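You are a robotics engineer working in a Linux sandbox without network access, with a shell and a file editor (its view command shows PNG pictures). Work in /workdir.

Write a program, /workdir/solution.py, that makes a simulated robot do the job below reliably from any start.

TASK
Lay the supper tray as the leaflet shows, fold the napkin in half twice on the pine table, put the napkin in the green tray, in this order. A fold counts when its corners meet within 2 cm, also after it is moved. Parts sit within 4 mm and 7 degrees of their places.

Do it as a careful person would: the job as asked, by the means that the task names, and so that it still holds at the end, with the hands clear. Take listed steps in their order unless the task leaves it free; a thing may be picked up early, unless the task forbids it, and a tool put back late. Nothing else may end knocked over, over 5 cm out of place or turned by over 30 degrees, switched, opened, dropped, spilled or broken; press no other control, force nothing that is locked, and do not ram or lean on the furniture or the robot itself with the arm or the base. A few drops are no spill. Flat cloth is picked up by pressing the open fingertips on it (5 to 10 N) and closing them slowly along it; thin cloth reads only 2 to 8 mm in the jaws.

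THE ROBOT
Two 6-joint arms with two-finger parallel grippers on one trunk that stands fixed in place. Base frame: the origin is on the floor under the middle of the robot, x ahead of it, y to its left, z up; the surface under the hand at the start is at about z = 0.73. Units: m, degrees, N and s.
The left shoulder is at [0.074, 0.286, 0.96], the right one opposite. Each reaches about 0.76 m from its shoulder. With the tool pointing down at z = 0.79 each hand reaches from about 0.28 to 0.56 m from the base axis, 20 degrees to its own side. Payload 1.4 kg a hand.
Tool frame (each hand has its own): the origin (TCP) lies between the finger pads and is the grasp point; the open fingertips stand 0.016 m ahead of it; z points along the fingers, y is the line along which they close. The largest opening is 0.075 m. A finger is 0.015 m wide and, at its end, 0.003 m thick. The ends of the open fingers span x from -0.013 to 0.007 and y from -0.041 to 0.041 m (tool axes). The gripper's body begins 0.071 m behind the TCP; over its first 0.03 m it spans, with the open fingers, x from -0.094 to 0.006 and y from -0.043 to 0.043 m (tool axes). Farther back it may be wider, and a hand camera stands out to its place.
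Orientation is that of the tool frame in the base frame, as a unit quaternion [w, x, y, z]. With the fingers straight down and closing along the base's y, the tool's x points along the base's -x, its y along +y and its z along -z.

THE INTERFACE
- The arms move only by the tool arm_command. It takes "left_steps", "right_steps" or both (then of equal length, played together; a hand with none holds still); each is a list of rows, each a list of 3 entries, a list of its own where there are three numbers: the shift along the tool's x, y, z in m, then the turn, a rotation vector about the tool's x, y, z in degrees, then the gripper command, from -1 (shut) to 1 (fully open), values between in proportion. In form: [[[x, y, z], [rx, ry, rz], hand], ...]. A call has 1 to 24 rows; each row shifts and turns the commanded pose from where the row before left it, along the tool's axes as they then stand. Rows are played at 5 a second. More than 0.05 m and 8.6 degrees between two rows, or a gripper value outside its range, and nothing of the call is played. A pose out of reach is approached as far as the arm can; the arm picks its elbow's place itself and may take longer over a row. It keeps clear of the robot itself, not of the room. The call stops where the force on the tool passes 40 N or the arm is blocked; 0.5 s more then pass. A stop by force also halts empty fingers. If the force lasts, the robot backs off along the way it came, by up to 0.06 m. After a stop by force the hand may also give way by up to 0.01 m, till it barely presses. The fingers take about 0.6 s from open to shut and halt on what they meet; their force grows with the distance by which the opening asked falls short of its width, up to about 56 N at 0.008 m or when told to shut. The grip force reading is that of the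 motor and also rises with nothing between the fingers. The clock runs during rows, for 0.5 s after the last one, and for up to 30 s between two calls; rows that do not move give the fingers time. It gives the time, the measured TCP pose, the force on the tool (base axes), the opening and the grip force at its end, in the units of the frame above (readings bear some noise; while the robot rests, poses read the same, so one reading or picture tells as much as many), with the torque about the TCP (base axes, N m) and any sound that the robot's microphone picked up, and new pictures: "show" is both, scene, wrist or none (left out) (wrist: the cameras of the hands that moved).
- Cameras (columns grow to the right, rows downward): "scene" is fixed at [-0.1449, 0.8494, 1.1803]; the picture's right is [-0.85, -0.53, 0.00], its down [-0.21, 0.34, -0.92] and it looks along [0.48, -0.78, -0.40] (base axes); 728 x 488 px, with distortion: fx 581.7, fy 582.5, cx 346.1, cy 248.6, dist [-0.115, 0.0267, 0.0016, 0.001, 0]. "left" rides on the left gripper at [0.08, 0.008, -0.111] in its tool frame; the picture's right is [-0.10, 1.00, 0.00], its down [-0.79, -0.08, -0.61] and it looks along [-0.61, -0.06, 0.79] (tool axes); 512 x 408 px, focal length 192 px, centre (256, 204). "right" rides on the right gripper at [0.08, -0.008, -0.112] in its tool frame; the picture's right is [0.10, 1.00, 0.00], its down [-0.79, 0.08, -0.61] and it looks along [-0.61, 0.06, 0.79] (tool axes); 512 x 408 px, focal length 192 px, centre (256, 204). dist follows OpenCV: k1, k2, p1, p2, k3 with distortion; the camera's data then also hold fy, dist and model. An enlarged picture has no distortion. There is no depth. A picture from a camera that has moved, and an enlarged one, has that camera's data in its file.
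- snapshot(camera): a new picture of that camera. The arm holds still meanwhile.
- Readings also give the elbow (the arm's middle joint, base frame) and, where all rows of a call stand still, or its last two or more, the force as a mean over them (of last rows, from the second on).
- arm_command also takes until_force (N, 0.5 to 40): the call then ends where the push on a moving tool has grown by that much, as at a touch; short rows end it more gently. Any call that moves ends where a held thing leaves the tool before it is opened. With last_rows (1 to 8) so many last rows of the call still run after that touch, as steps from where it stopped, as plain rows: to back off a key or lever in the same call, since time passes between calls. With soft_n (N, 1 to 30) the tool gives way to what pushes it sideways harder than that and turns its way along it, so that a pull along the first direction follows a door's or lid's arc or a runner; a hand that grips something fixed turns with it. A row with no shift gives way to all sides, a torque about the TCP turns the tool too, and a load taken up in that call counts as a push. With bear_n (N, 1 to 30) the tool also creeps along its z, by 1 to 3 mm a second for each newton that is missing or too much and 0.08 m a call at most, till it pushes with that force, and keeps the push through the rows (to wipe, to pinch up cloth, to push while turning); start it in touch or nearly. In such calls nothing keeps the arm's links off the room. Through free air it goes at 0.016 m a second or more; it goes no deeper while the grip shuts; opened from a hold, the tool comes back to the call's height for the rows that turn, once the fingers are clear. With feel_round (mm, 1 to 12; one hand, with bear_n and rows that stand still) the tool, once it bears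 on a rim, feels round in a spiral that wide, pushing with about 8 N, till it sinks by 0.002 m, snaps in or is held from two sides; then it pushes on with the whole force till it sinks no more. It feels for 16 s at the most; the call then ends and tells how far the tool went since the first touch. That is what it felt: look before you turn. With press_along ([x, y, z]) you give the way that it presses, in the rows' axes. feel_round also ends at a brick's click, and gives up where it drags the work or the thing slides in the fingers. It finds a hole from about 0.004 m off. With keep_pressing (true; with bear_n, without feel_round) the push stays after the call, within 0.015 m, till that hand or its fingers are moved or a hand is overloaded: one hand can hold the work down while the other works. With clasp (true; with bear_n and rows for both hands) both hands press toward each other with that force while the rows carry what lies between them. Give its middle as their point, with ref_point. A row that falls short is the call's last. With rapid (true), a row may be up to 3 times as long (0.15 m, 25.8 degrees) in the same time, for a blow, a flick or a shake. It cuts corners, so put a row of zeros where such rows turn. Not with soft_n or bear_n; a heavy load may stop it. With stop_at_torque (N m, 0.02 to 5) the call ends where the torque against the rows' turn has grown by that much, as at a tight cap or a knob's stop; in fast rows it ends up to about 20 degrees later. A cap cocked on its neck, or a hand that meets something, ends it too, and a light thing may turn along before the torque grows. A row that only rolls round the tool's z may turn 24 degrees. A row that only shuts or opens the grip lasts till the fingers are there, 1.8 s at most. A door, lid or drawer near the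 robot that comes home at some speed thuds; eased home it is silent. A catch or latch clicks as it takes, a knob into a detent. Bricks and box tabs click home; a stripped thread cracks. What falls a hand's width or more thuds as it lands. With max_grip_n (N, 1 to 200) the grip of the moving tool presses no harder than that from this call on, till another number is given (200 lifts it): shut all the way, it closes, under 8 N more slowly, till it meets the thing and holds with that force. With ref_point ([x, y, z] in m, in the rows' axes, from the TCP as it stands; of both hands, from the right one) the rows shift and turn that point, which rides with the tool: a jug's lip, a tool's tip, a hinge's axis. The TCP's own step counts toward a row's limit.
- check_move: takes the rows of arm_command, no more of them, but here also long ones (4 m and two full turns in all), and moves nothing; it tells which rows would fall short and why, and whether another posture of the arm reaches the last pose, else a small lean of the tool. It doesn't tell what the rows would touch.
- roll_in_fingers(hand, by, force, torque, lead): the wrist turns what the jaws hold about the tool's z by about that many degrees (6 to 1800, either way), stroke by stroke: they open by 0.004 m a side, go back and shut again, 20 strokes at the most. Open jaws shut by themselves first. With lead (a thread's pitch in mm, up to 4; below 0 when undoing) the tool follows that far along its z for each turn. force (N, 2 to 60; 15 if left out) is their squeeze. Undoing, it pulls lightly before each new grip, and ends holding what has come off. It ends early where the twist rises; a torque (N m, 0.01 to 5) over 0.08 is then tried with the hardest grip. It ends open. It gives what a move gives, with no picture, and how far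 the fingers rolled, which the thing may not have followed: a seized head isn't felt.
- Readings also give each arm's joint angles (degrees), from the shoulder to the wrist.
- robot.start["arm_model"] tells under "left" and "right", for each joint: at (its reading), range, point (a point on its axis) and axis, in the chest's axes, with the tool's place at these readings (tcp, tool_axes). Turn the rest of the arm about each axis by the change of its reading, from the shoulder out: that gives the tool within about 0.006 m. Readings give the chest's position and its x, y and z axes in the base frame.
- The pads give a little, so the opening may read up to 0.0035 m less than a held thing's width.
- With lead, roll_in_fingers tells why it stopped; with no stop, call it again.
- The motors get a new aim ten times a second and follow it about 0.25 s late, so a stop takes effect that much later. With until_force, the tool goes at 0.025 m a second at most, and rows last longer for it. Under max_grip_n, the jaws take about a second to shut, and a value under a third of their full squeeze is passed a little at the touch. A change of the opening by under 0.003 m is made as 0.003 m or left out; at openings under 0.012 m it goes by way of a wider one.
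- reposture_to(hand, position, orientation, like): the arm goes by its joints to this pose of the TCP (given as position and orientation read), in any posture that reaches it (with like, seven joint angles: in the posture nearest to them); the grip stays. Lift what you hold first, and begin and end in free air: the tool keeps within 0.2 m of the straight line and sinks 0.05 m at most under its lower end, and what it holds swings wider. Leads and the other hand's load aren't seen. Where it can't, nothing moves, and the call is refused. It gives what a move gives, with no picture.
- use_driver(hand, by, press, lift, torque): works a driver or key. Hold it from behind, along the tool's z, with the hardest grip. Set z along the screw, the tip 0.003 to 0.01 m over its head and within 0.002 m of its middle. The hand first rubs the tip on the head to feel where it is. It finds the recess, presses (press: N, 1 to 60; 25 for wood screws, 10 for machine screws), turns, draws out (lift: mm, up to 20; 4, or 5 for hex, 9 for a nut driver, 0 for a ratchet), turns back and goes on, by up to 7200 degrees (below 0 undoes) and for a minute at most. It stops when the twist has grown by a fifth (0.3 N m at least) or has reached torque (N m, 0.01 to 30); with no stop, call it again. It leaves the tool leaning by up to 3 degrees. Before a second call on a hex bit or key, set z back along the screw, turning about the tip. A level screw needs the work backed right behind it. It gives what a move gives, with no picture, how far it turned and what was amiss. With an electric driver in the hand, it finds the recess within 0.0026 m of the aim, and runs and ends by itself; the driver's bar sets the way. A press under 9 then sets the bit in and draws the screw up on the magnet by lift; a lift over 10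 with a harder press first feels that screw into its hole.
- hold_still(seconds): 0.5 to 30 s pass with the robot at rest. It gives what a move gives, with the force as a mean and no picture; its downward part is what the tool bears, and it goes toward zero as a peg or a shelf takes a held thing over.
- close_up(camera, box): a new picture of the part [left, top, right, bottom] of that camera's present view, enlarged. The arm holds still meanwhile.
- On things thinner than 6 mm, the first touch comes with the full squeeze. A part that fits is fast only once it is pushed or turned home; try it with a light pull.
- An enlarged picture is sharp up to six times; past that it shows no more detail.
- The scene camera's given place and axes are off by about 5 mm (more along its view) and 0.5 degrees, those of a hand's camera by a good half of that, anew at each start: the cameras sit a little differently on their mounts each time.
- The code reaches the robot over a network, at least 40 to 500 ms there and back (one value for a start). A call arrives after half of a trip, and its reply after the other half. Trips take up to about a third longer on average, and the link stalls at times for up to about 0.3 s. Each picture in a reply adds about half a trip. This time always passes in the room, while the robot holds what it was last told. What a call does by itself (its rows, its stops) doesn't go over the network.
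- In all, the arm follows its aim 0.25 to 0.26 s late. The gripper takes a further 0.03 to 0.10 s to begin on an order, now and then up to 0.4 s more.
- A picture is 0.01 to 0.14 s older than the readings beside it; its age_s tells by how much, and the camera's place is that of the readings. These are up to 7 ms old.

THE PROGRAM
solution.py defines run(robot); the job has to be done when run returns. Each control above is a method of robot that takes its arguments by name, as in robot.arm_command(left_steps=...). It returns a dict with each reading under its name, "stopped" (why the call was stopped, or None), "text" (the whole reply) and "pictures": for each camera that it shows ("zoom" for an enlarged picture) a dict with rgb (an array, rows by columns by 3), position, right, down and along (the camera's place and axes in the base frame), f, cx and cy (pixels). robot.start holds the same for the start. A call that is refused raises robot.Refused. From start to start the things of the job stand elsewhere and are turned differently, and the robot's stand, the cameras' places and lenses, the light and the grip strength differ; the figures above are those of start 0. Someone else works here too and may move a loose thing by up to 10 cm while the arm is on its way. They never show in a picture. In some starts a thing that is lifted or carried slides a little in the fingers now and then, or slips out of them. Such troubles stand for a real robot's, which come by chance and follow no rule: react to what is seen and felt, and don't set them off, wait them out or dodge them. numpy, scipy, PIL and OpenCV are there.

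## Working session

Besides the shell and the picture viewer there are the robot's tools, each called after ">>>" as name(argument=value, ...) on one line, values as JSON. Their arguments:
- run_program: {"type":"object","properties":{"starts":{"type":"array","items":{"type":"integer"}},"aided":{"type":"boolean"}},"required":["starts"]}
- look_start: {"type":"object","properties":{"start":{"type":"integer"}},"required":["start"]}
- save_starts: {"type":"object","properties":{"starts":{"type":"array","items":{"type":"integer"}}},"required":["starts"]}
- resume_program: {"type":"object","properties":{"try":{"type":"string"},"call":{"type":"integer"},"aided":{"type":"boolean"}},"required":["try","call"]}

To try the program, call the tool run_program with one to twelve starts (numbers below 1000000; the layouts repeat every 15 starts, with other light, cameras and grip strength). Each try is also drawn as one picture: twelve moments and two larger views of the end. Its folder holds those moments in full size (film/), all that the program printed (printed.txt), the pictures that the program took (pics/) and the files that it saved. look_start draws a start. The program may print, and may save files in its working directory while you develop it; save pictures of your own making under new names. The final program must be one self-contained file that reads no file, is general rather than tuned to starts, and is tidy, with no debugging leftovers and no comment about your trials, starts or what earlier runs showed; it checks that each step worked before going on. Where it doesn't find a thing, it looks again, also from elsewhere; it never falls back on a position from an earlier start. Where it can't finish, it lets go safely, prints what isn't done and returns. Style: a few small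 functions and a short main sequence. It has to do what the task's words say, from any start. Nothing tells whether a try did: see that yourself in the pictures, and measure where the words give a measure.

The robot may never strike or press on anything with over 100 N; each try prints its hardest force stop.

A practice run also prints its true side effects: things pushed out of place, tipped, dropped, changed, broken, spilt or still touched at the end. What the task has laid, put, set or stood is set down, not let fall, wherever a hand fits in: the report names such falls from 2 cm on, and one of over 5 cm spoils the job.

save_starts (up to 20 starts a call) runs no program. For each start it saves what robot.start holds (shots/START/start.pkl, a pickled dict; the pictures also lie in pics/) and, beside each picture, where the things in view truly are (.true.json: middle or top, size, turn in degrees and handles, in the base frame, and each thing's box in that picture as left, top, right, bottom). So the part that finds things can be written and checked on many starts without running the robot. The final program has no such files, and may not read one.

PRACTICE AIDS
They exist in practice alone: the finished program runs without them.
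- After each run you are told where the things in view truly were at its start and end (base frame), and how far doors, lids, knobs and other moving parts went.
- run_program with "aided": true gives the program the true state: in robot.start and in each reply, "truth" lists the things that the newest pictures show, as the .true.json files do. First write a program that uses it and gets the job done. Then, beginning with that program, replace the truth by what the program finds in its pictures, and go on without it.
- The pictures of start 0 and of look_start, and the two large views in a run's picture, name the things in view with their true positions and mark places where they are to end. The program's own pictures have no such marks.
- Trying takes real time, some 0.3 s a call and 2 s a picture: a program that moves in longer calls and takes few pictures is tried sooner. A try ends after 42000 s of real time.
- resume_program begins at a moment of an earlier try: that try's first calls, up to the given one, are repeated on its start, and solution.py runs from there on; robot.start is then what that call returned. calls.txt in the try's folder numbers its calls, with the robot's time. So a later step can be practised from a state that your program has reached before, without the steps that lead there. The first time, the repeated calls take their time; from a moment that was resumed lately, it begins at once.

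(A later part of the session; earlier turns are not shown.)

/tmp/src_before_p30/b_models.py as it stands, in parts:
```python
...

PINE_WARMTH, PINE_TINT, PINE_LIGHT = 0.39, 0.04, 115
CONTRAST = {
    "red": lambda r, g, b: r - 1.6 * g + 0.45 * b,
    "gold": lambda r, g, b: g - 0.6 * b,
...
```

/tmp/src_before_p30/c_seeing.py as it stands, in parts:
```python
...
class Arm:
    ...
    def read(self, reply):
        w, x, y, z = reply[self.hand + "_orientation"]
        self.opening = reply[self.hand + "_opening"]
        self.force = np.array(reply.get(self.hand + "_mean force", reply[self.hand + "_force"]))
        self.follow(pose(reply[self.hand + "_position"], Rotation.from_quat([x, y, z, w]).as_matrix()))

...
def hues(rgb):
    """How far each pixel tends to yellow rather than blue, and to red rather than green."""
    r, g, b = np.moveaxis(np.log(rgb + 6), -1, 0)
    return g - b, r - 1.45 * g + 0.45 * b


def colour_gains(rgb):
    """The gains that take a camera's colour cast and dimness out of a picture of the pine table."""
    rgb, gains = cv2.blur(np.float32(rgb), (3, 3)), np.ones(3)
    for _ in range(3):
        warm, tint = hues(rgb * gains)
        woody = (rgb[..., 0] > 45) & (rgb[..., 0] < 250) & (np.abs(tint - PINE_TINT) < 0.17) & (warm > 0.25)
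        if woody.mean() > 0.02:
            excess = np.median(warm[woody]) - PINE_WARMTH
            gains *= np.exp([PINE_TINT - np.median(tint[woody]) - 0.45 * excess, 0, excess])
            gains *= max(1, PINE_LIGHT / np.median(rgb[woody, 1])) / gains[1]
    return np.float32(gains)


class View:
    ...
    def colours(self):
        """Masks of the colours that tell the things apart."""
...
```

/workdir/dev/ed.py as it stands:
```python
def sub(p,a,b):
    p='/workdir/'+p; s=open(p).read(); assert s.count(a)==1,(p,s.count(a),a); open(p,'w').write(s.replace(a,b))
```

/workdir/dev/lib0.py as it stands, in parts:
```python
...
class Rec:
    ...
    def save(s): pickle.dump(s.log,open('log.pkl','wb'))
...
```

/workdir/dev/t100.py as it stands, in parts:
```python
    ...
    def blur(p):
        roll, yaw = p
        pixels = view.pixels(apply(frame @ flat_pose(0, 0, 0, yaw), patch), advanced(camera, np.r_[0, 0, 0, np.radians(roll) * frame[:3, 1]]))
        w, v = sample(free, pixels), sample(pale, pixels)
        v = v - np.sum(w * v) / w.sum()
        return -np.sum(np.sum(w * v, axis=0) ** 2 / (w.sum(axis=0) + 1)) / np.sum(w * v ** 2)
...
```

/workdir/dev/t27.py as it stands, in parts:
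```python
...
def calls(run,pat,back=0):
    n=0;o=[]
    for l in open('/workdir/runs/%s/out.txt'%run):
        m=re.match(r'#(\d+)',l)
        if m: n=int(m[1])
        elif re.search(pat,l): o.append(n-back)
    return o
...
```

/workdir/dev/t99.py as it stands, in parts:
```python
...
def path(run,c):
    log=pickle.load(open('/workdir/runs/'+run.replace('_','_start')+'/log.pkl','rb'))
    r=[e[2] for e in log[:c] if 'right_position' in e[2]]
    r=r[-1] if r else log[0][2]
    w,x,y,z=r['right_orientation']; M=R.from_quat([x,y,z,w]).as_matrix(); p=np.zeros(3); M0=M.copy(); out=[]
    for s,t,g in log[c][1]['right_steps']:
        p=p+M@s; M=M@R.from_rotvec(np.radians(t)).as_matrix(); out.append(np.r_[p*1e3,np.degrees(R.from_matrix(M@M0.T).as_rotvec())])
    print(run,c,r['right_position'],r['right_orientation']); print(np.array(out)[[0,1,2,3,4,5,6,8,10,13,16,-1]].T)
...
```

View /workdir/dev/m1.jpg

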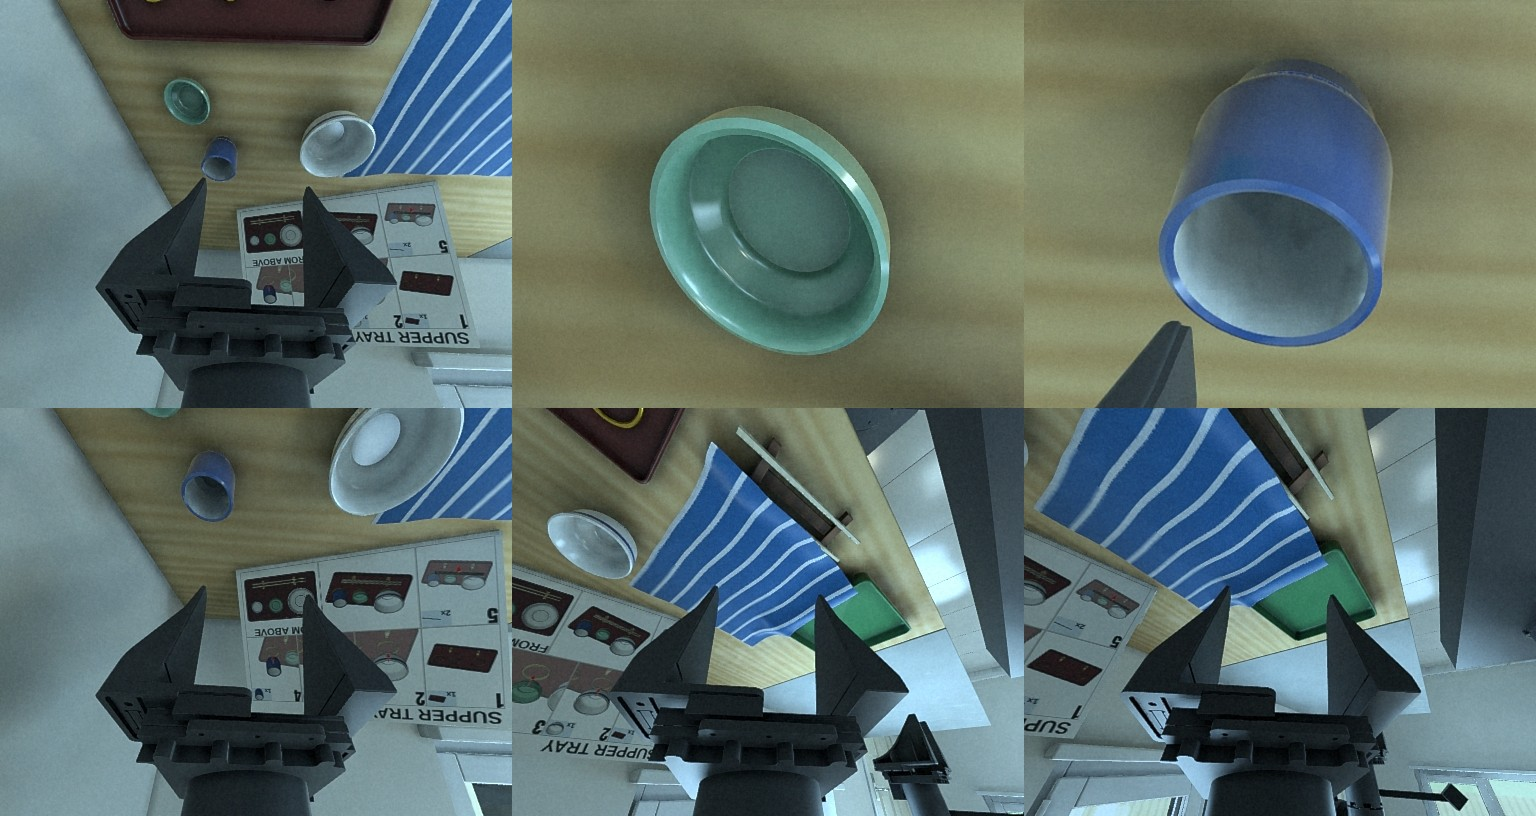

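```bash
cd /workdir/dev; grep -n "white" ../src/*.py; cat > t160.py <<'E'
import sys,glob,numpy as np,cv2
from PIL import Image
src=''.join(open(f).read() for f in sorted(glob.glob('/workdir/src/*.py')))
G={}; G['TRACE']=lambda *a:None; exec(src,G)
d='../runs/124_start677/pics/'
g=G['colour_gains'](np.array(Image.open(d+'000_right.png').convert('RGB')))
print(g)
ims=[]
for f in ['000_right','013_right','019_right','022_right']:
    rgb=np.array(Image.open(d+f+'.png').convert('RGB'))
    v=G['View'].__new__(G['View']); v.rgb=cv2.GaussianBlur(rgb*g,(0,0),0.7)
    m=v.colours(); warm,tint=G['hues'](v.rgb)
    o=np.zeros_like(rgb); o[m['white']]=255; o[m['blue']]=(0,0,255); o[m['wood']]=(200,160,0); o[m['navy']]=(0,200,200)
    ims.append(np.vstack([np.clip(v.rgb,0,255).astype('u1'),o]))
    if f=='013_right':
        s=np.s_[130:170,315:360]; print(np.percentile(warm[s],[10,50,90]),np.percentile(tint[s],[10,50,90]),np.percentile(v.rgb[s][...,1],[10,50,90]))
        s=np.s_[60:100,240:300]; print(np.percentile(warm[s],[10,50,90]),np.percentile(tint[s],[10,50,90]),np.percentile(v.rgb[s][...,1],[10,50,90]))
Image.fromarray(np.hstack(ims)).save('m1.jpg',quality=90)
E
python3 t160.py
```

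```text
../src/b_models.py:39:    "white": lambda r, g, b: np.minimum(r, b),
../src/b_models.py:84:    "rice bowl": Vessel(0.0497, 0.0545, [(0.0497, 0.0545), (0.043, 0.023)], 0.0243, "white"),
../src/b_models.py:105:STICK_OUTLINES = [straight_edges(STICK_PLAN, heights, "white", 0.001) for heights in ((0.003, -0.003), (0.003,))]
../src/b_models.py:110:    "rice bowl": [round_edge([VESSELS["rice bowl"][:2]], "white")],
../src/c_seeing.py:160:            "white": (np.abs(tint) < 0.1) & (warm > -0.1) & (warm < wood - 0.2) & (self.rgb[..., 1] > 70),
../src/e_survey.py:75:    paper = ndimage.binary_opening(masks["white"], iterations=3) & (ahead > 0.2)
../src/i_napkin.py:16:    striped = ndimage.binary_dilation(blue, np.ones((1, 9))) & (masks["cloth"] | masks["white"])
../src/j_folding.py:227:    x, y = ((GRID[from_above(view, TABLE + 4 * CLOTH)["white"]] - end[:2, 3]) @ end[:2, :2]).T
[1. 1. 1.]
[-0.07008371 -0.05507898 -0.04076529] [-0.21003423 -0.18927979 -0.17115219] [ 95.88265305 109.0613327  133.51560211]
[0.23153358 0.2548337  0.28264666] [-0.15080297 -0.13724673 -0.12351327] [108.07811813 115.23137283 124.20642166]
```

View /workdir/dev/m1.jpg

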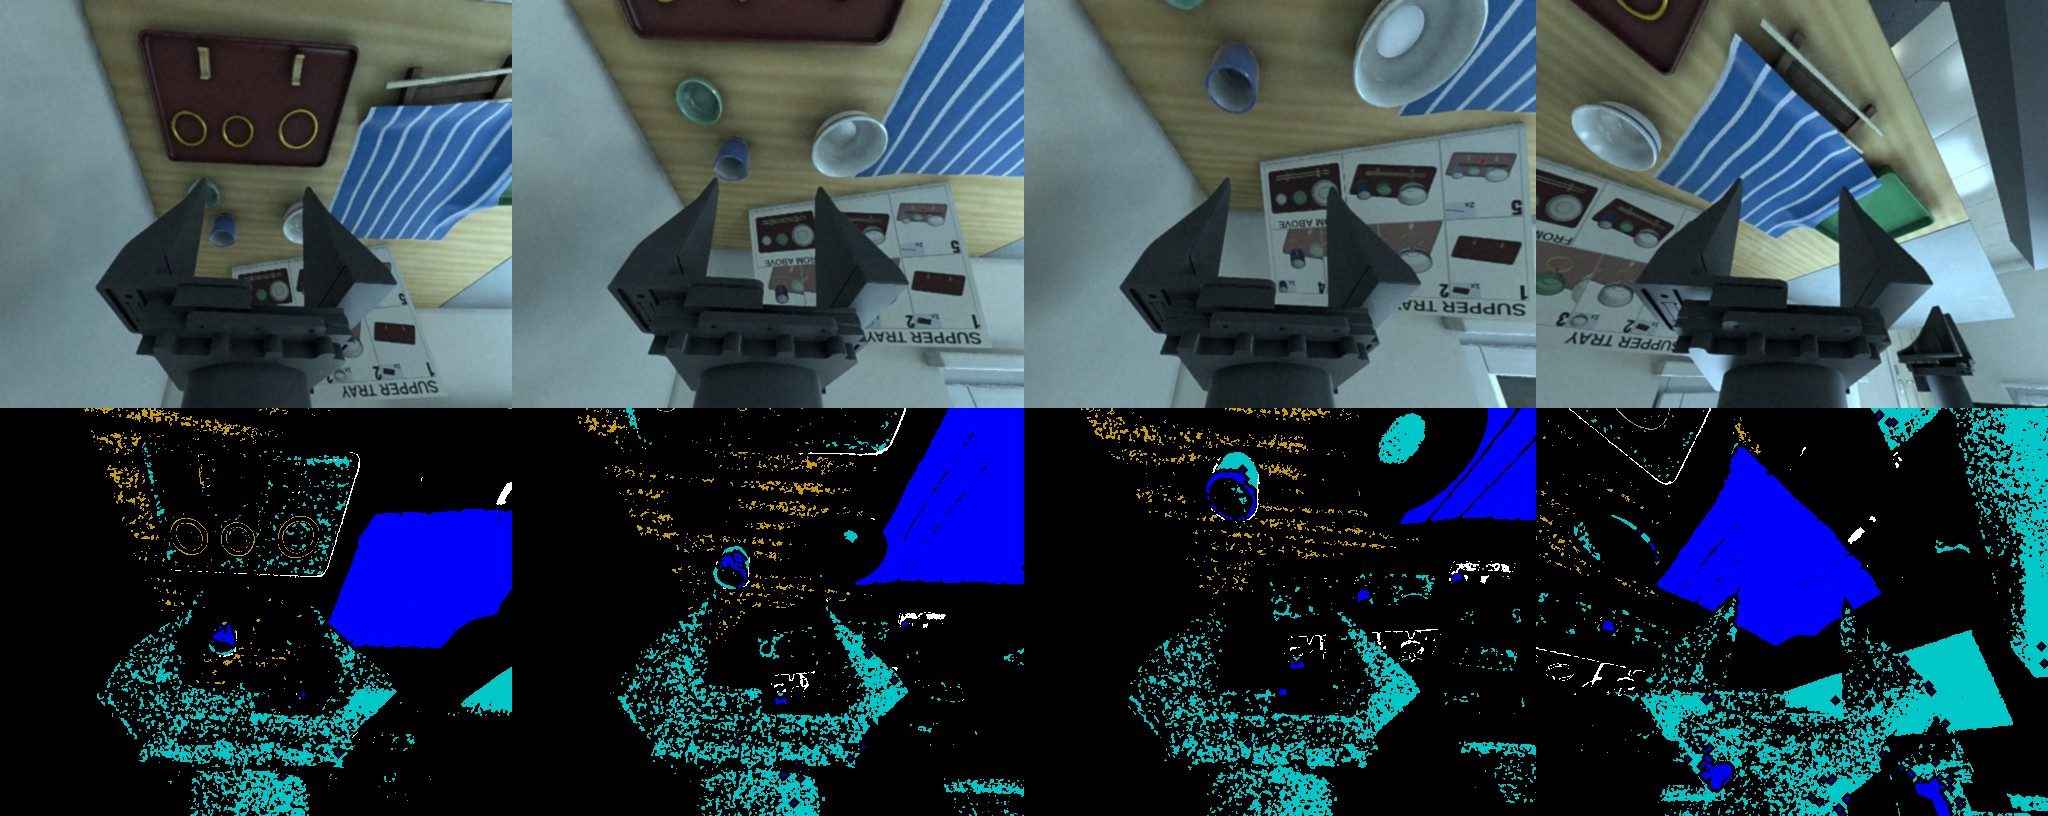

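```bash
cd /workdir/dev; cat > t161.py <<'E'
import sys,glob,numpy as np,cv2,re,os
from PIL import Image
src=''.join(open(f).read() for f in sorted(glob.glob('/workdir/src/*.py')))
G={}; G['TRACE']=lambda *a:None; exec(src,G); hues=G['hues']; PT,PW,PL=G['PINE_TINT'],G['PINE_WARMTH'],G['PINE_LIGHT']
def new(rgb):
    rgb=cv2.blur(np.float32(rgb),(3,3)); h,w=rgb.shape[:2]
    grey=rgb[int(.7*h):,int(.35*w):int(.6*w)].mean(axis=(0,1))
    gains=grey[1]/grey; g0=gains.copy(); sh=0
    for _ in range(3):
        warm, tint = hues(rgb * gains)
        woody = (rgb[..., 0] > 45) & (rgb[..., 0] < 250) & (np.abs(tint - PT) < 0.17) & (warm > 0.25)
        sh=woody.mean()
        if woody.mean() > 0.02:
            excess = np.median(warm[woody]) - PW
            gains *= np.exp([PT - np.median(tint[woody]) - 0.45 * excess, 0, excess])
            gains *= max(1, PL / np.median(rgb[woody, 1])) / gains[1]
    return gains,g0,sh
fs={}
for f in glob.glob('../runs/*/pics/000_*t.png')+glob.glob('../shots/*/pics/000_*t.png'):
    s=int(re.findall(r'(\d+)/pics',f)[0]); 
    if 'runs' in f and open(os.path.dirname(f)+'/../calls.txt').readline().split()[:1]!=['1']: continue
    fs[s,f[-9:]]=f
R=[]
for k,f in sorted(fs.items()):
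    rgb=np.array(Image.open(f).convert('RGB')); a=G['colour_gains'](rgb); b,g0,sh=new(rgb)
    R.append((k,a,b,g0,sh))
print(len(R))
D=np.array([np.log(r[2]/r[1]) for r in R]); print(np.percentile(np.abs(D).max(1),[50,90,99,100]))
for r,d in zip(R,D):
    if np.abs(d).max()>0.02 or r[4]<0.05: print(r[0],r[1].round(3),r[2].round(3),r[3].round(3),round(r[4],3),fs[r[0]])
E=np.array([np.log(r[2]/r[2][1]/r[3]) for r in R]); print('pine vs grey',E.mean(0),E.std(0),E.min(0),E.max(0))
A=np.array([r[2]/r[2][1] for r in R]); print(np.percentile(A,[0,1,10,50,90,99,100],axis=0).round(2)); print(np.percentile([r[2][1] for r in R],[0,50,90,99,100]))
E
python3 t161.py
```

```text
486
[2.32788654e-04 1.12304545e-03 2.24271528e-03 4.26596582e-01]
(677, 'right.png') [1. 1. 1.] [1.532 1.155 0.964] [1.317 1.    0.918] 0.24 ../runs/124_start677/pics/000_right.png
pine vs grey [ 0.06813662  0.         -0.09719714] [0.01783281 0.         0.0249722 ] [ 0.00699346  0.         -0.17122899] [ 0.11456302  0.         -0.01684177]
[[0.85 1.   0.83]
 [0.91 1.   0.89]
 [0.94 1.   0.95]
 [0.99 1.   1.  ]
 [1.04 1.   1.06]
 [1.09 1.   1.13]
 [1.33 1.   1.14]]
[1.         1.09989369 1.34678453 1.57567498 2.11224508]
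```

```bash
cd /workdir/dev; cp -r ../src /tmp/src_before_p32; python3 - <<'E'
from ed import sub
sub('src/c_seeing.py','''    """The gains that take a camera's colour cast and dimness out of a picture of the pine table."""
    rgb, gains = cv2.blur(np.float32(rgb), (3, 3)), np.ones(3)
''','''    """The gains that take out a camera's colour cast and dimness: roughly by the grey gripper, then by the pine."""
    rgb, (height, width) = cv2.blur(np.float32(rgb), (3, 3)), rgb.shape[:2]
    gripper = rgb[int(0.7 * height):, int(0.4 * width):int(0.6 * width)].mean(axis=(0, 1))
    gains = GRIPPER_GREY / gripper * gripper[1]
''')
sub('src/b_models.py','''PINE_WARMTH, PINE_TINT, PINE_LIGHT = 0.39, 0.04, 115
''','''PINE_WARMTH, PINE_TINT, PINE_LIGHT = 0.39, 0.04, 115
GRIPPER_GREY = (1.07, 1, 0.91)
''')
E
python3 t161.py; python3 t160.py; cat ../runs/124_start686/printed.txt;  cut -c1-100 ../runs/124_start686/calls.txt | sed -n 40,110p | tr '\n' ';'; ls ../runs/124_start686/pics | tr '\n' ' ' | sed 's/[0-9a-z_]*.json//g'
```

```text
486
[0.00023195 0.0010791  0.00204901 0.00321574]
pine vs grey [ 0.06813662  0.         -0.09719714] [0.01783281 0.         0.0249722 ] [ 0.00699346  0.         -0.17122899] [ 0.11456302  0.         -0.01684177]
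[[0.85 1.   0.83]
 [0.91 1.   0.89]
 [0.94 1.   0.95]
 [0.99 1.   1.  ]
 [1.04 1.   1.06]
 [1.09 1.   1.13]
 [1.33 1.   1.14]]
[1.         1.09989369 1.34678453 1.57567498 2.11224508]
[1.5321369 1.155134  0.9636352]
[0.10188756 0.11742544 0.13185377] [-0.02194281  0.00025046  0.01903157] [110.75731201 125.98044205 154.22839661]
[0.40433235 0.42701316 0.45421324] [0.04302092 0.0567286  0.07065833] [124.8447052  133.10767365 143.4750412 ]
Trying the tea cup again: the tea cup is no longer there
Trying the tea cup again: a move was stopped: stopped in row 3 (right hand): the arm was blocked; the commanded pose is now the measured one
40 60.1 s snapshot;41 60.5 s close_up;42 61.9 s arm_command;43 62.4 s check_move;44 62.5 s check_move;45 62.5 s check_move;46 66.2 s arm_command;47 66.2 s snapshot;48 66.4 s close_up;49 67.9 s arm_command;50 68.0 s close_up;51 69.2 s arm_command;52 70.2 s arm_command;53 72.2 s arm_command;54 72.3 s check_move;55 73.7 s arm_command;56 76.7 s arm_command;57 76.8 s snapshot;58 77.0 s close_up;59 78.3 s arm_command;60 79.1 s arm_command;61 79.2 s snapshot;62 79.4 s close_up;63 80.4 s arm_command;64 81.2 s arm_command;65 82.0 s arm_command;66 82.8 s arm_command;67 83.9 s arm_command;68 86.1 s arm_command;69 86.2 s snapshot;70 86.4 s close_up;71 87.5 s arm_command;72 88.5 s check_move;73 88.6 s check_move;74 88.7 s check_move;75 91.5 s arm_command;76 91.6 s snapshot;77 91.8 s close_up;78 93.6 s arm_command;79 93.8 s check_move;80 97.0 s arm_command;81 97.1 s snapshot;82 97.3 s close_up;83 98.4 s arm_command;84 99.6 s check_move;85 99.7 s check_move;86 99.8 s check_move;87 103.2 s arm_command;88 103.3 s snapshot;89 103.5 s close_up;90 105.0 s arm_command;91 105.1 s close_up;92 106.3 s arm_command;93 107.3 s arm_command;94 109.5 s arm_command;95 109.6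 s check_move;96 111.0 s arm_command;97 114.4 s arm_command;98 114.5 s snapshot;99 114.7 s close_up;100 116.0 s arm_command;101 117.3 s arm_command;102 121.9 s arm_command;103 126.5 s arm_command;104 131.1 s arm_command;105 132.1 s arm_command;106 133.9 s arm_command;107 134.0 s check_move;108 137.2 s arm_command;109 137.3 s snapshot;110 137.5 s close_up; 000_left.png  000_right.png  000_scene.png  001_left.png  001_right.png  002_left.png  002_right.png  004_left.png  004_right.png  006_left.png  006_right.png  007_left.png  007_right.png  013_right.png  014_zoom.png  015_zoom.png  016_zoom.png  023_right.png  024_zoom.png  027_zoom.png  035_right.png  036_zoom.png  040_right.png  041_zoom.png  049_right.png  050_zoom.png  057_right.png  058_zoom.png  060_zoom.png  068_right.png  069_zoom.png  073_right.png  074_zoom.png  082_right.png  083_zoom.png  090_right.png  091_zoom.png  096_right.png  097_zoom.png  104_right.png  105_zoom.png  107_zoom.png  115_right.png  116_zoom.png  129_right.png  130_zoom.png  137_right.png  138_zoom.png  140_zoom.png  148_right.png  149_zoom.png  152_right.png  153_zoom.png  158_right.png  159_zoom.png  165_right.png  166_zoom.png  174_right.png  175_zoom.png  178_left.png  178_right.png  179_left.png  179_right.png  185_left.png  185_right.png  190_right.png  191_zoom.png  197_right.png  198_zoom.png  201_zoom.png  208_right.png  209_zoom.png  213_right.png  214_zoom.png  221_right.png  222_zoom.png  226_right.png  227_zoom.png  233_right.png  234_zoom.png  236_zoom.png  246_right.png  247_zoom.png  250_right.png  251_zoom.png  259_right.png  260_zoom.png  265_right.png  277_right.png  278_zoom.png  279_zoom.png  280_zoom.png  281_zoom.png  282_zoom.png  283_left.png  283_right.png  284_left.png  284_right.png  291_left.png  291_right.png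  297_left.png  297_right.png  299_right.png  317_right.png  325_right.png  326_right.png  331_right.png  338_left.png  338_right.png  339_right.png  354_left.png  377_left.png  377_right.png 
```

View /workdir/dev/m1.jpg

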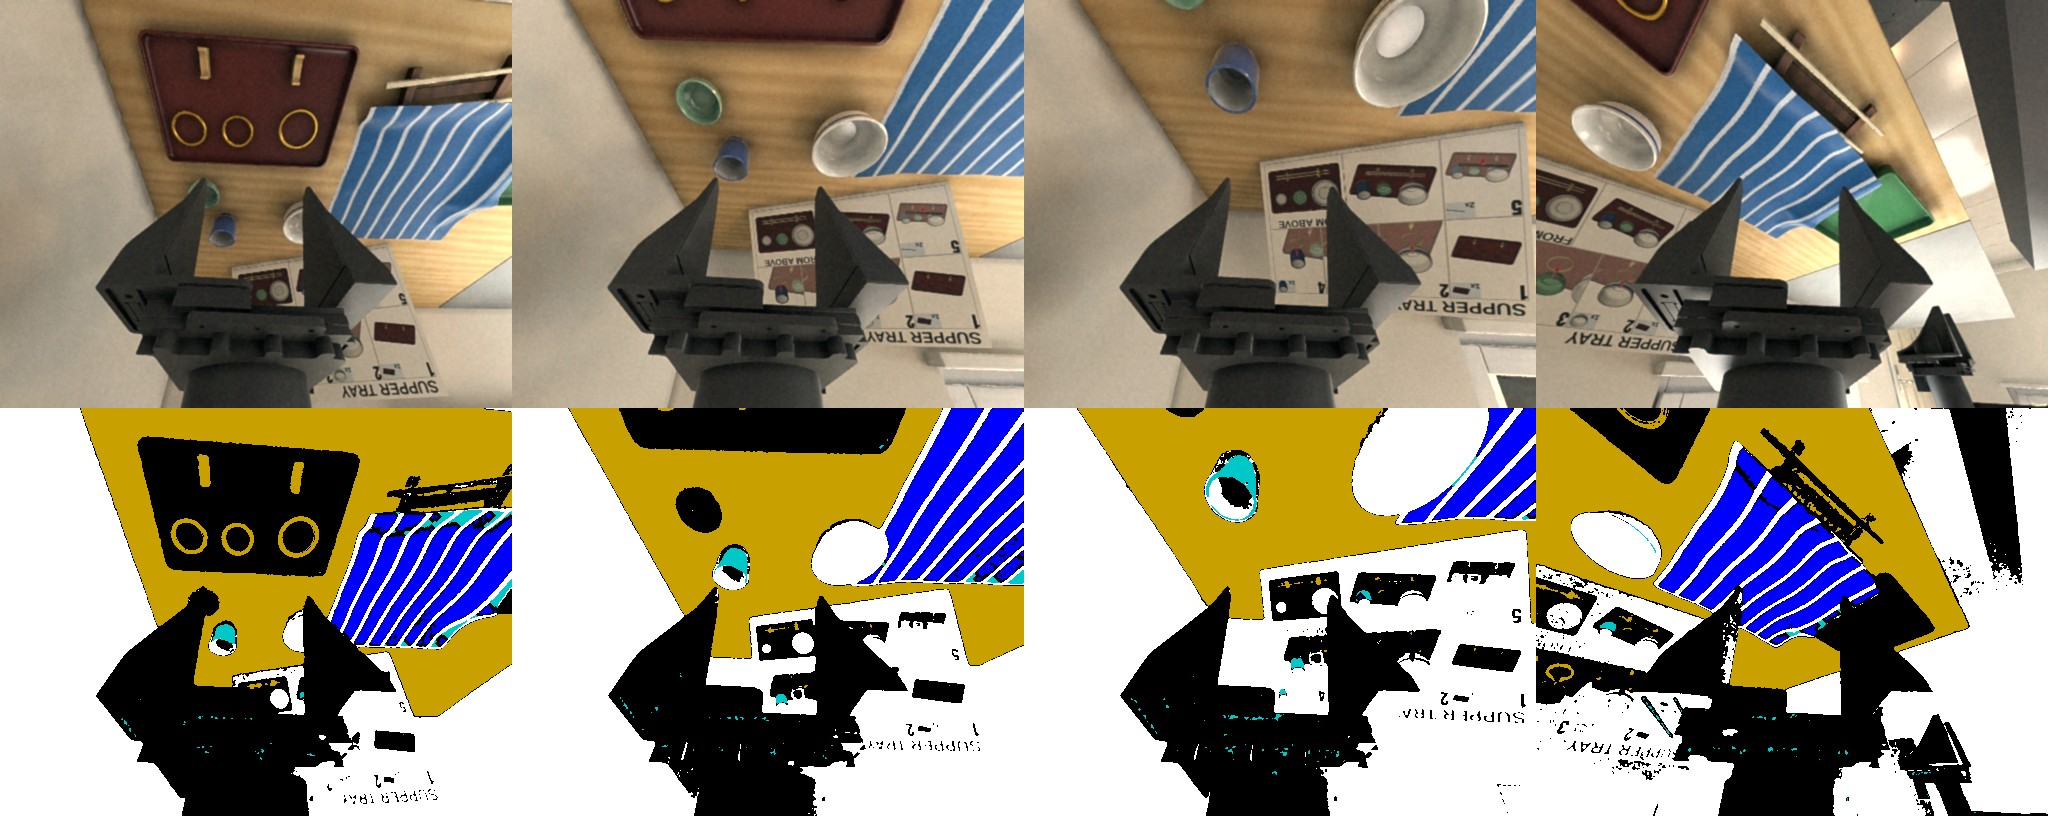

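```bash
cd /workdir; python3 dev/build.py; cat src/g_laying.py
```

```text
2074 lines
# ---------------------------------------------------------------- laying the tray

def holds(name):
    """Ways to hold a thing, as the tilt and the tool's pose in the thing's frame."""
    if name in STICKS:
        return [(tilt, tips_at(np.array([0, -0.017, -0.002]), pointing(90, tilt))) for tilt in (0, -10, 10)]
    vessel, tilts = VESSELS[name], (0, 10, 20, 30, 35, 40, 45, 50)
    if 2 * vessel.radius < WIDE:
        # A tall one can also be taken at arm's length, with the very fingertips.
        grips = [(tilt, 0) for tilt in tilts] + [(55, 0.006), (60, 0.006), (60, 0.011)] * (vessel.height > 0.05)
        return [(tilt, pose((-0.002 - back, 0, 0.7 * vessel.height + 0.006 + 0.45 * back), pointing(0, tilt)))
                for tilt, back in grips]
    return [(tilt, tips_at(np.array([0.0002 * tilt - 0.005, side * (vessel.radius - 0.005), vessel.height - 0.015]),
                           pointing(0, tilt, -11 * side))) for side in (1, -1) for tilt in tilts]


def plan_grip(arm, name, opening):
    """The tool's poses, in the thing's frame, to take it where it is and to put it on its place."""
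    estimate, plans = arm.estimate, []
    # A vessel may be turned about its upright; a chopstick rolls about its length to suit the jaws.
    angles = np.arange(-135, 136, 15) if name in VESSELS else np.arange(0, 41, 5)
    spins = [pose(rotation=turn(np.radians(angle) * np.eye(3)[2 if name in VESSELS else 1])) for angle in angles]
    # Righting a thing that leans makes the hand lean instead.
    upright = level(estimate.where(name))
    ends = upright, place_of(estimate, name) @ np.linalg.inv(estimate.where(name)) @ upright
    hands = hand_points(opening), hand_points(OPENINGS[name][2])

    def cost(tool, hand):
        gap = clearance(estimate, apply(tool, hand), name)
        room = min(arm.room(tool), arm.room(shifted(tool, HOVER * UP))) if gap > 0.003 else -1
        return 0.01 / min(gap, 0.02) + 8 / min(room, 35) if room > 2 else np.inf

    @functools.cache
    def free(end, spin, hold):
        tool = ends[end] @ spins[spin] @ holds(name)[hold][1]
        return allowed(arm, [shifted(tool, (-0.003, 0, HOVER)), tool], opening)

    turning = np.abs(np.subtract.outer(angles, angles)) / 300 if name in VESSELS else np.add.outer(angles, angles) / 30
    for k, (tilt, hold) in enumerate(holds(name)):
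        costs = np.add.outer(*([cost(end @ spin @ hold, hand) for spin in spins] for end, hand in zip(ends, hands)))
        plans += [(costs[i, j] + turning[i, j] + abs(tilt) / 50, i, j, k)
                  for i, j in np.argwhere(np.isfinite(costs)) if abs(angles[i] - angles[j]) < 170]
    for _, i, j, k in sorted(plans):
        if free(0, i, k) and free(1, j, k):
            TRACE("plan", name, round(_, 2), "tilt", holds(name)[k][0], "spins", angles[i], angles[j])  # DEV
            return spins[i] @ holds(name)[k][1], spins[j] @ holds(name)[k][1]
    raise Failed(f"the {name} can't be reached")


def pick_up(arm, name, hold, opening):
    """Close in on a thing, looking once more just before the fingers reach it, and take it; the hold it got."""
    estimate = arm.estimate

    def above(height):
        return shifted(level(estimate.where(name)) @ hold, height * UP)

    travel(arm, above(HOVER), opening)
    look(arm)
    for heights in ([0.03], [0.012, 0.0]):
        if not measure(arm, name, level(estimate.where(name)), 0.55):    # part of a rim may not stand out
            raise Failed(f"the {name} is no longer there")
        for height in heights:
            steer({arm: above(height)})
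    TRACE("picture", arm, name)  # DEV
    if np.linalg.norm(difference(arm.tool(), above(0))[:3]) > 0.006:
        raise Failed(f"the fingers did not get round the {name}")
    grip([arm], 0.0, 4, max_grip_n=30)
    if not holding(arm):
        raise Failed(f"the fingers missed the {name}")
    # The shutting jaws bring the thing to their middle.
    aside = np.linalg.inv(arm.tool())[1] @ above(0)[:, 3]
    return np.linalg.inv(estimate.where(name)) @ arm.tool() @ pose((0, aside, 0))


def set_down(arm, name, hold, nudge):
    """Carry a thing to its place, see how it lies in the fingers, and lower it till it all but touches."""
    estimate = arm.estimate
    points = np.r_[hand_points(arm.opening), apply(np.linalg.inv(hold), BODIES[name])]
    # A vessel rises on its way, so that it clears the tray's rim even if it hangs low in the fingers.
    end = shifted(place_of(estimate, name) @ hold, 0.012 * (name in VESSELS) * UP)
    path = plan_way(arm, arm.tool(), end, points, (0.026, 0.045, 0.08), name)
    move({arm: path[:1]}, step=0.008)
    move({arm: path[1:]}, step=0.02)
    for heights in [[0.02, 0.015]] + 3 * [[0.011, 0.007, 0.003, 0]]:
        view = look(arm)
        if not holding(arm):
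            raise Failed(f"the {name} slipped out of the fingers")
        if "tray" not in view.trays and find_tray(view, "tray", False):
            return set_down(arm, name, hold, nudge)
        if measure(arm, name, arm.tool() @ np.linalg.inv(hold)):
            hold = np.linalg.inv(estimate.where(name)) @ arm.tool()
        TRACE("error", arm, name)  # DEV
        for height in heights:
            target = place_of(estimate, name) @ pose((0, nudge, height)) @ hold
            steer({arm: target})
        # A vessel that stays high stands on its ring instead of in it.
        if not height and (name in STICKS or (arm.tool() - target)[2, 3] < 0.0027):
            break
    TRACE("picture", arm, name)  # DEV
    grip([arm], max(OPENINGS[name][2], arm.opening + 0.0033), 2)
    steer({arm: shifted(arm.tool(), HOVER * UP)})


def let_go(arm):
    """Lower what the hand holds till it touches down, open the fingers and raise the hand."""
    if holding(arm):
        for _ in range(3):
            grip([arm], 0.0, 20, bear_n=3)
        grip([arm], min(WIDE, arm.opening + 0.012), 2)
    if arm.tool()[2, 3] < CLEAR:
        play({arm: [(shifted(arm.aim, height * UP), arm.asked) for height in np.linspace(0.01, 0.06, 6)]})


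def offset_of(estimate, name):
    return np.linalg.inv(place_of(estimate, name)) @ estimate.where(name)


def in_place(estimate, name, within, across=1.0):
    """Whether a thing sits on its place; of a chopstick's offset across its length only that share counts."""
    off = offset_of(estimate, name)
    TRACE("off", name, np.round(off[:3, 3] * 1e3, 1), round(lean_of(off), 1))  # DEV
    if name in VESSELS:    # a vessel that stands level near its ring stands in it
        return np.linalg.norm(off[:3, 3]) < 0.005 and lean_of(off) < 3.5
    return np.hypot(across * off[0, 3], off[1, 3]) < within and abs(yaw_of(off[:3, 0])) < 4


def lay(arm, name, seen=False, nudge=0.0):
    """Put a thing on its place, aiming to the left by the nudge, and try again till it is seen to sit there."""
    estimate = arm.estimate
    for tries in range(7):
        if not seen:
            search(arm, [name])
        if in_place(estimate, name, min(0.003 + 0.0003 * tries, 0.004)):
            return
        beside = name in STICKS and np.linalg.norm(offset_of(estimate, name)[:3, 3]) < 0.04
        opening = OPENINGS[name][2 if beside else 0]
        try:
            grip([arm], opening, 2)    # how near the hand may come to the robot's body depends on it
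            take, put = plan_grip(arm, name, opening)
            set_down(arm, name, put @ np.linalg.inv(take) @ pick_up(arm, name, take, opening), nudge)
            look(arm)
            seen = measure(arm, name, place_of(estimate, name))
        except Failed as trouble:
            print(f"Trying the {name} again: {trouble}")
            let_go(arm)
            seen = False
    raise Failed(f"the {name} is not in its place")


def square_sticks(arm, seen):
    """Close the jaws loosely round both chopsticks, as laying the second one pushes the first aside."""
    middle = np.mean([place_of(arm.estimate, name) for name in STICKS], axis=0)
    apart = min(abs(difference(*map(arm.estimate.where, STICKS))[:3] @ middle[:3, 0]) if seen else np.inf, 0.011)
    grip([arm], 0.034, 2)
    for roll in range(0, 26, 5):
        target = middle @ tips_at(np.array([0.0006, -0.005, -0.004 - 0.00015 * roll]), pointing(90, 0, roll))
        if allowed(arm, [shifted(target, (-0.003, 0, HOVER)), target], arm.asked):
            travel(arm, shifted(target, 0.03 * UP), arm.asked)
            look(arm)
            for height in (0.012, 0.005, 0, 0, 0):
                steer({arm: shifted(target, height * UP)})
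                aside = abs(difference(arm.tool(), target)[:3] @ middle[:3, 0])
                if not height and aside < 0.001:
                    break
            TRACE("NOTE squeeze", round(apart * 1e3, 1), round(aside * 1e3, 1))  # DEV
            grip([arm], apart + 0.0076 + aside, 3)
            TRACE("tips", arm)  # DEV
            grip([arm], 0.03, 2)
            return steer({arm: shifted(target, HOVER * UP)})


def misplaced(arm, within):
    """Look over the tray: the things that are not in their places."""
    estimate = arm.estimate
    travel(arm, estimate.where("tray") @ lookout(0.012, -0.007, 0.18, 25, 0), WIDE)
    look(arm)
    for name in [name for name in PLACES if not measure(arm, name, place_of(estimate, name))]:
        search(arm, [name])
    return [name for name in PLACES if not in_place(estimate, name, within)]
```

>>> run_program(starts=[686,677,680], aided=true)

```text
start 686: the program ran to its end; ended at 383 s after 325 calls; force stops 0; side effects: none; picture: runs/125_start686/film.png
truly, at the start (base frame, m): rice bowl middle [0.57, -0.18, 0.757], turned -69.0 degrees; relish dish middle [0.514, -0.416, 0.743], turned 4.0 degrees; tea cup middle [0.516, -0.33, 0.759], turned -162.0 degrees; long chopstick middle [0.223, 0.01, 0.747], turned 101.0 degrees; long chopstick middle [0.26, 0.017, 0.747], turned 101.0 degrees; napkin middle [0.452, 0.048, 0.73], its own corners [[0.608, -0.129, 0.731], [0.627, 0.193, 0.731], [0.305, 0.218, 0.731], [0.286, -0.104, 0.731]], 100% lying open; pine table top [0.548, -0.01, 0.73], turned 90.0 degrees; basket top [0.296, 0.334, 0.735], turned -92.0 degrees; chopstick stand middle [0.242, 0.013, 0.736], turned -79.0 degrees; supper tray middle [0.283, -0.285, 0.742],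 turned -90.0 degrees; green tray middle [0.296, 0.334, 0.745], turned -92.0 degrees
truly, at the end (base frame, m): rice bowl middle [0.306, -0.206, 0.762], turned -67.0 degrees; relish dish middle [0.313, -0.303, 0.748], turned -57.0 degrees; tea cup middle [0.312, -0.379, 0.764], turned -167.0 degrees; long chopstick middle [0.223, -0.285, 0.753], turned 90.0 degrees; long chopstick middle [0.232, -0.285, 0.753], turned 90.0 degrees; napkin middle [0.292, 0.347, 0.738], its own corners [[0.369, 0.264, 0.736], [0.372, 0.268, 0.737], [0.369, 0.279, 0.739], [0.362, 0.27, 0.736]], 26% lying open; pine table top [0.548, -0.01, 0.73], turned 90.0 degrees; basket top [0.296, 0.334, 0.735], turned -92.0 degrees; chopstick stand middle [0.242, 0.013, 0.736], turned -79.0 degrees; green tray middle [0.296, 0.334, 0.745], turned -92.0 degrees; supper tray middle [0.283, -0.285, 0.742], turned -90.0 degrees

start 677: the program ran to its end; ended at 453 s after 340 calls; force stops 0; side effects: none; picture: runs/125_start677/film.png
truly, at the start (base frame, m): rice bowl middle [0.527, -0.211, 0.757], turned 98.0 degrees; relish dish middle [0.48, -0.416, 0.743], turned 88.0 degrees; tea cup middle [0.563, -0.382, 0.759], turned 96.0 degrees; long chopstick middle [0.27, -0.046, 0.747], turned 100.0 degrees; long chopstick middle [0.308, -0.04, 0.747], turned 100.0 degrees; napkin middle [0.457, 0.002, 0.736], its own corners [[0.628, -0.159, 0.731], [0.611, 0.164, 0.732], [0.297, 0.149, 0.75], [0.314, -0.163, 0.755]], 98% lying open; pine table top [0.598, -0.06, 0.73], turned 90.0 degrees; basket top [0.368, 0.228, 0.735], turned -87.0 degrees; supper tray middle [0.333, -0.335, 0.742], turned -90.0 degrees; chopstick stand middle [0.289, -0.043, 0.736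], turned -80.0 degrees; green tray middle [0.368, 0.228, 0.745], turned -87.0 degrees
truly, at the end (base frame, m): rice bowl middle [0.356, -0.257, 0.762], turned 99.0 degrees; relish dish middle [0.362, -0.351, 0.748], turned 88.0 degrees; tea cup middle [0.364, -0.431, 0.764], turned 97.0 degrees; long chopstick middle [0.272, -0.334, 0.753], turned 90.0 degrees; long chopstick middle [0.282, -0.335, 0.753], turned 90.0 degrees; napkin middle [0.365, 0.242, 0.738], its own corners [[0.449, 0.161, 0.736], [0.445, 0.17, 0.746], [0.432, 0.177, 0.739], [0.447, 0.178, 0.736]], 27% lying open; pine table top [0.598, -0.06, 0.73], turned 90.0 degrees; basket top [0.368, 0.228, 0.735], turned -87.0 degrees; chopstick stand middle [0.289, -0.043, 0.736], turned -80.0 degrees; green tray middle [0.368, 0.228, 0.745], turned -87.0 degrees; supper tray middle [0.333, -0.335, 0.742], turned -90.0 degrees

start 680: the program ran to its end; ended at 375 s after 306 calls; force stops 0; side effects: none; picture: runs/125_start680/film.png
truly, at the start (base frame, m): rice bowl middle [0.551, -0.182, 0.757], turned -3.0 degrees; relish dish middle [0.693, -0.255, 0.743], turned -23.0 degrees; tea cup middle [0.689, -0.398, 0.759], turned 164.0 degrees; long chopstick middle [0.317, 0.026, 0.747], turned 75.0 degrees; long chopstick middle [0.354, 0.016, 0.747], turned 75.0 degrees; napkin middle [0.565, 0.021, 0.73], its own corners [[0.734, -0.143, 0.731], [0.727, 0.179, 0.731], [0.404, 0.177, 0.731], [0.412, -0.144, 0.731]], 100% lying open; pine table top [0.648, -0.01, 0.73], turned 90.0 degrees; basket top [0.406, 0.296, 0.735], turned -75.0 degrees; chopstick stand middle [0.335, 0.021, 0.736], turned -105.0 degrees; supper tray middle [0.383, -0.285, 0.742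], turned -90.0 degrees; green tray middle [0.406, 0.296, 0.745], turned -75.0 degrees
truly, at the end (base frame, m): rice bowl middle [0.406, -0.208, 0.762], turned 1.0 degrees; relish dish middle [0.414, -0.304, 0.748], turned 37.0 degrees; tea cup middle [0.412, -0.379, 0.764], turned 148.0 degrees; long chopstick middle [0.321, -0.285, 0.753], turned 90.0 degrees; long chopstick middle [0.331, -0.286, 0.753], turned 90.0 degrees; napkin middle [0.404, 0.291, 0.739], its own corners [[0.5, 0.237, 0.737], [0.504, 0.247, 0.737], [0.504, 0.254, 0.738], [0.497, 0.242, 0.736]], 27% lying open; pine table top [0.648, -0.01, 0.73], turned 90.0 degrees; basket top [0.406, 0.296, 0.735], turned -75.0 degrees; chopstick stand middle [0.335, 0.021, 0.736], turned -105.0 degrees; green tray middle [0.406, 0.296, 0.745], turned -75.0 degrees; supper tray middle [0.383, -0.285, 0.742], turned -90.0 degrees
```

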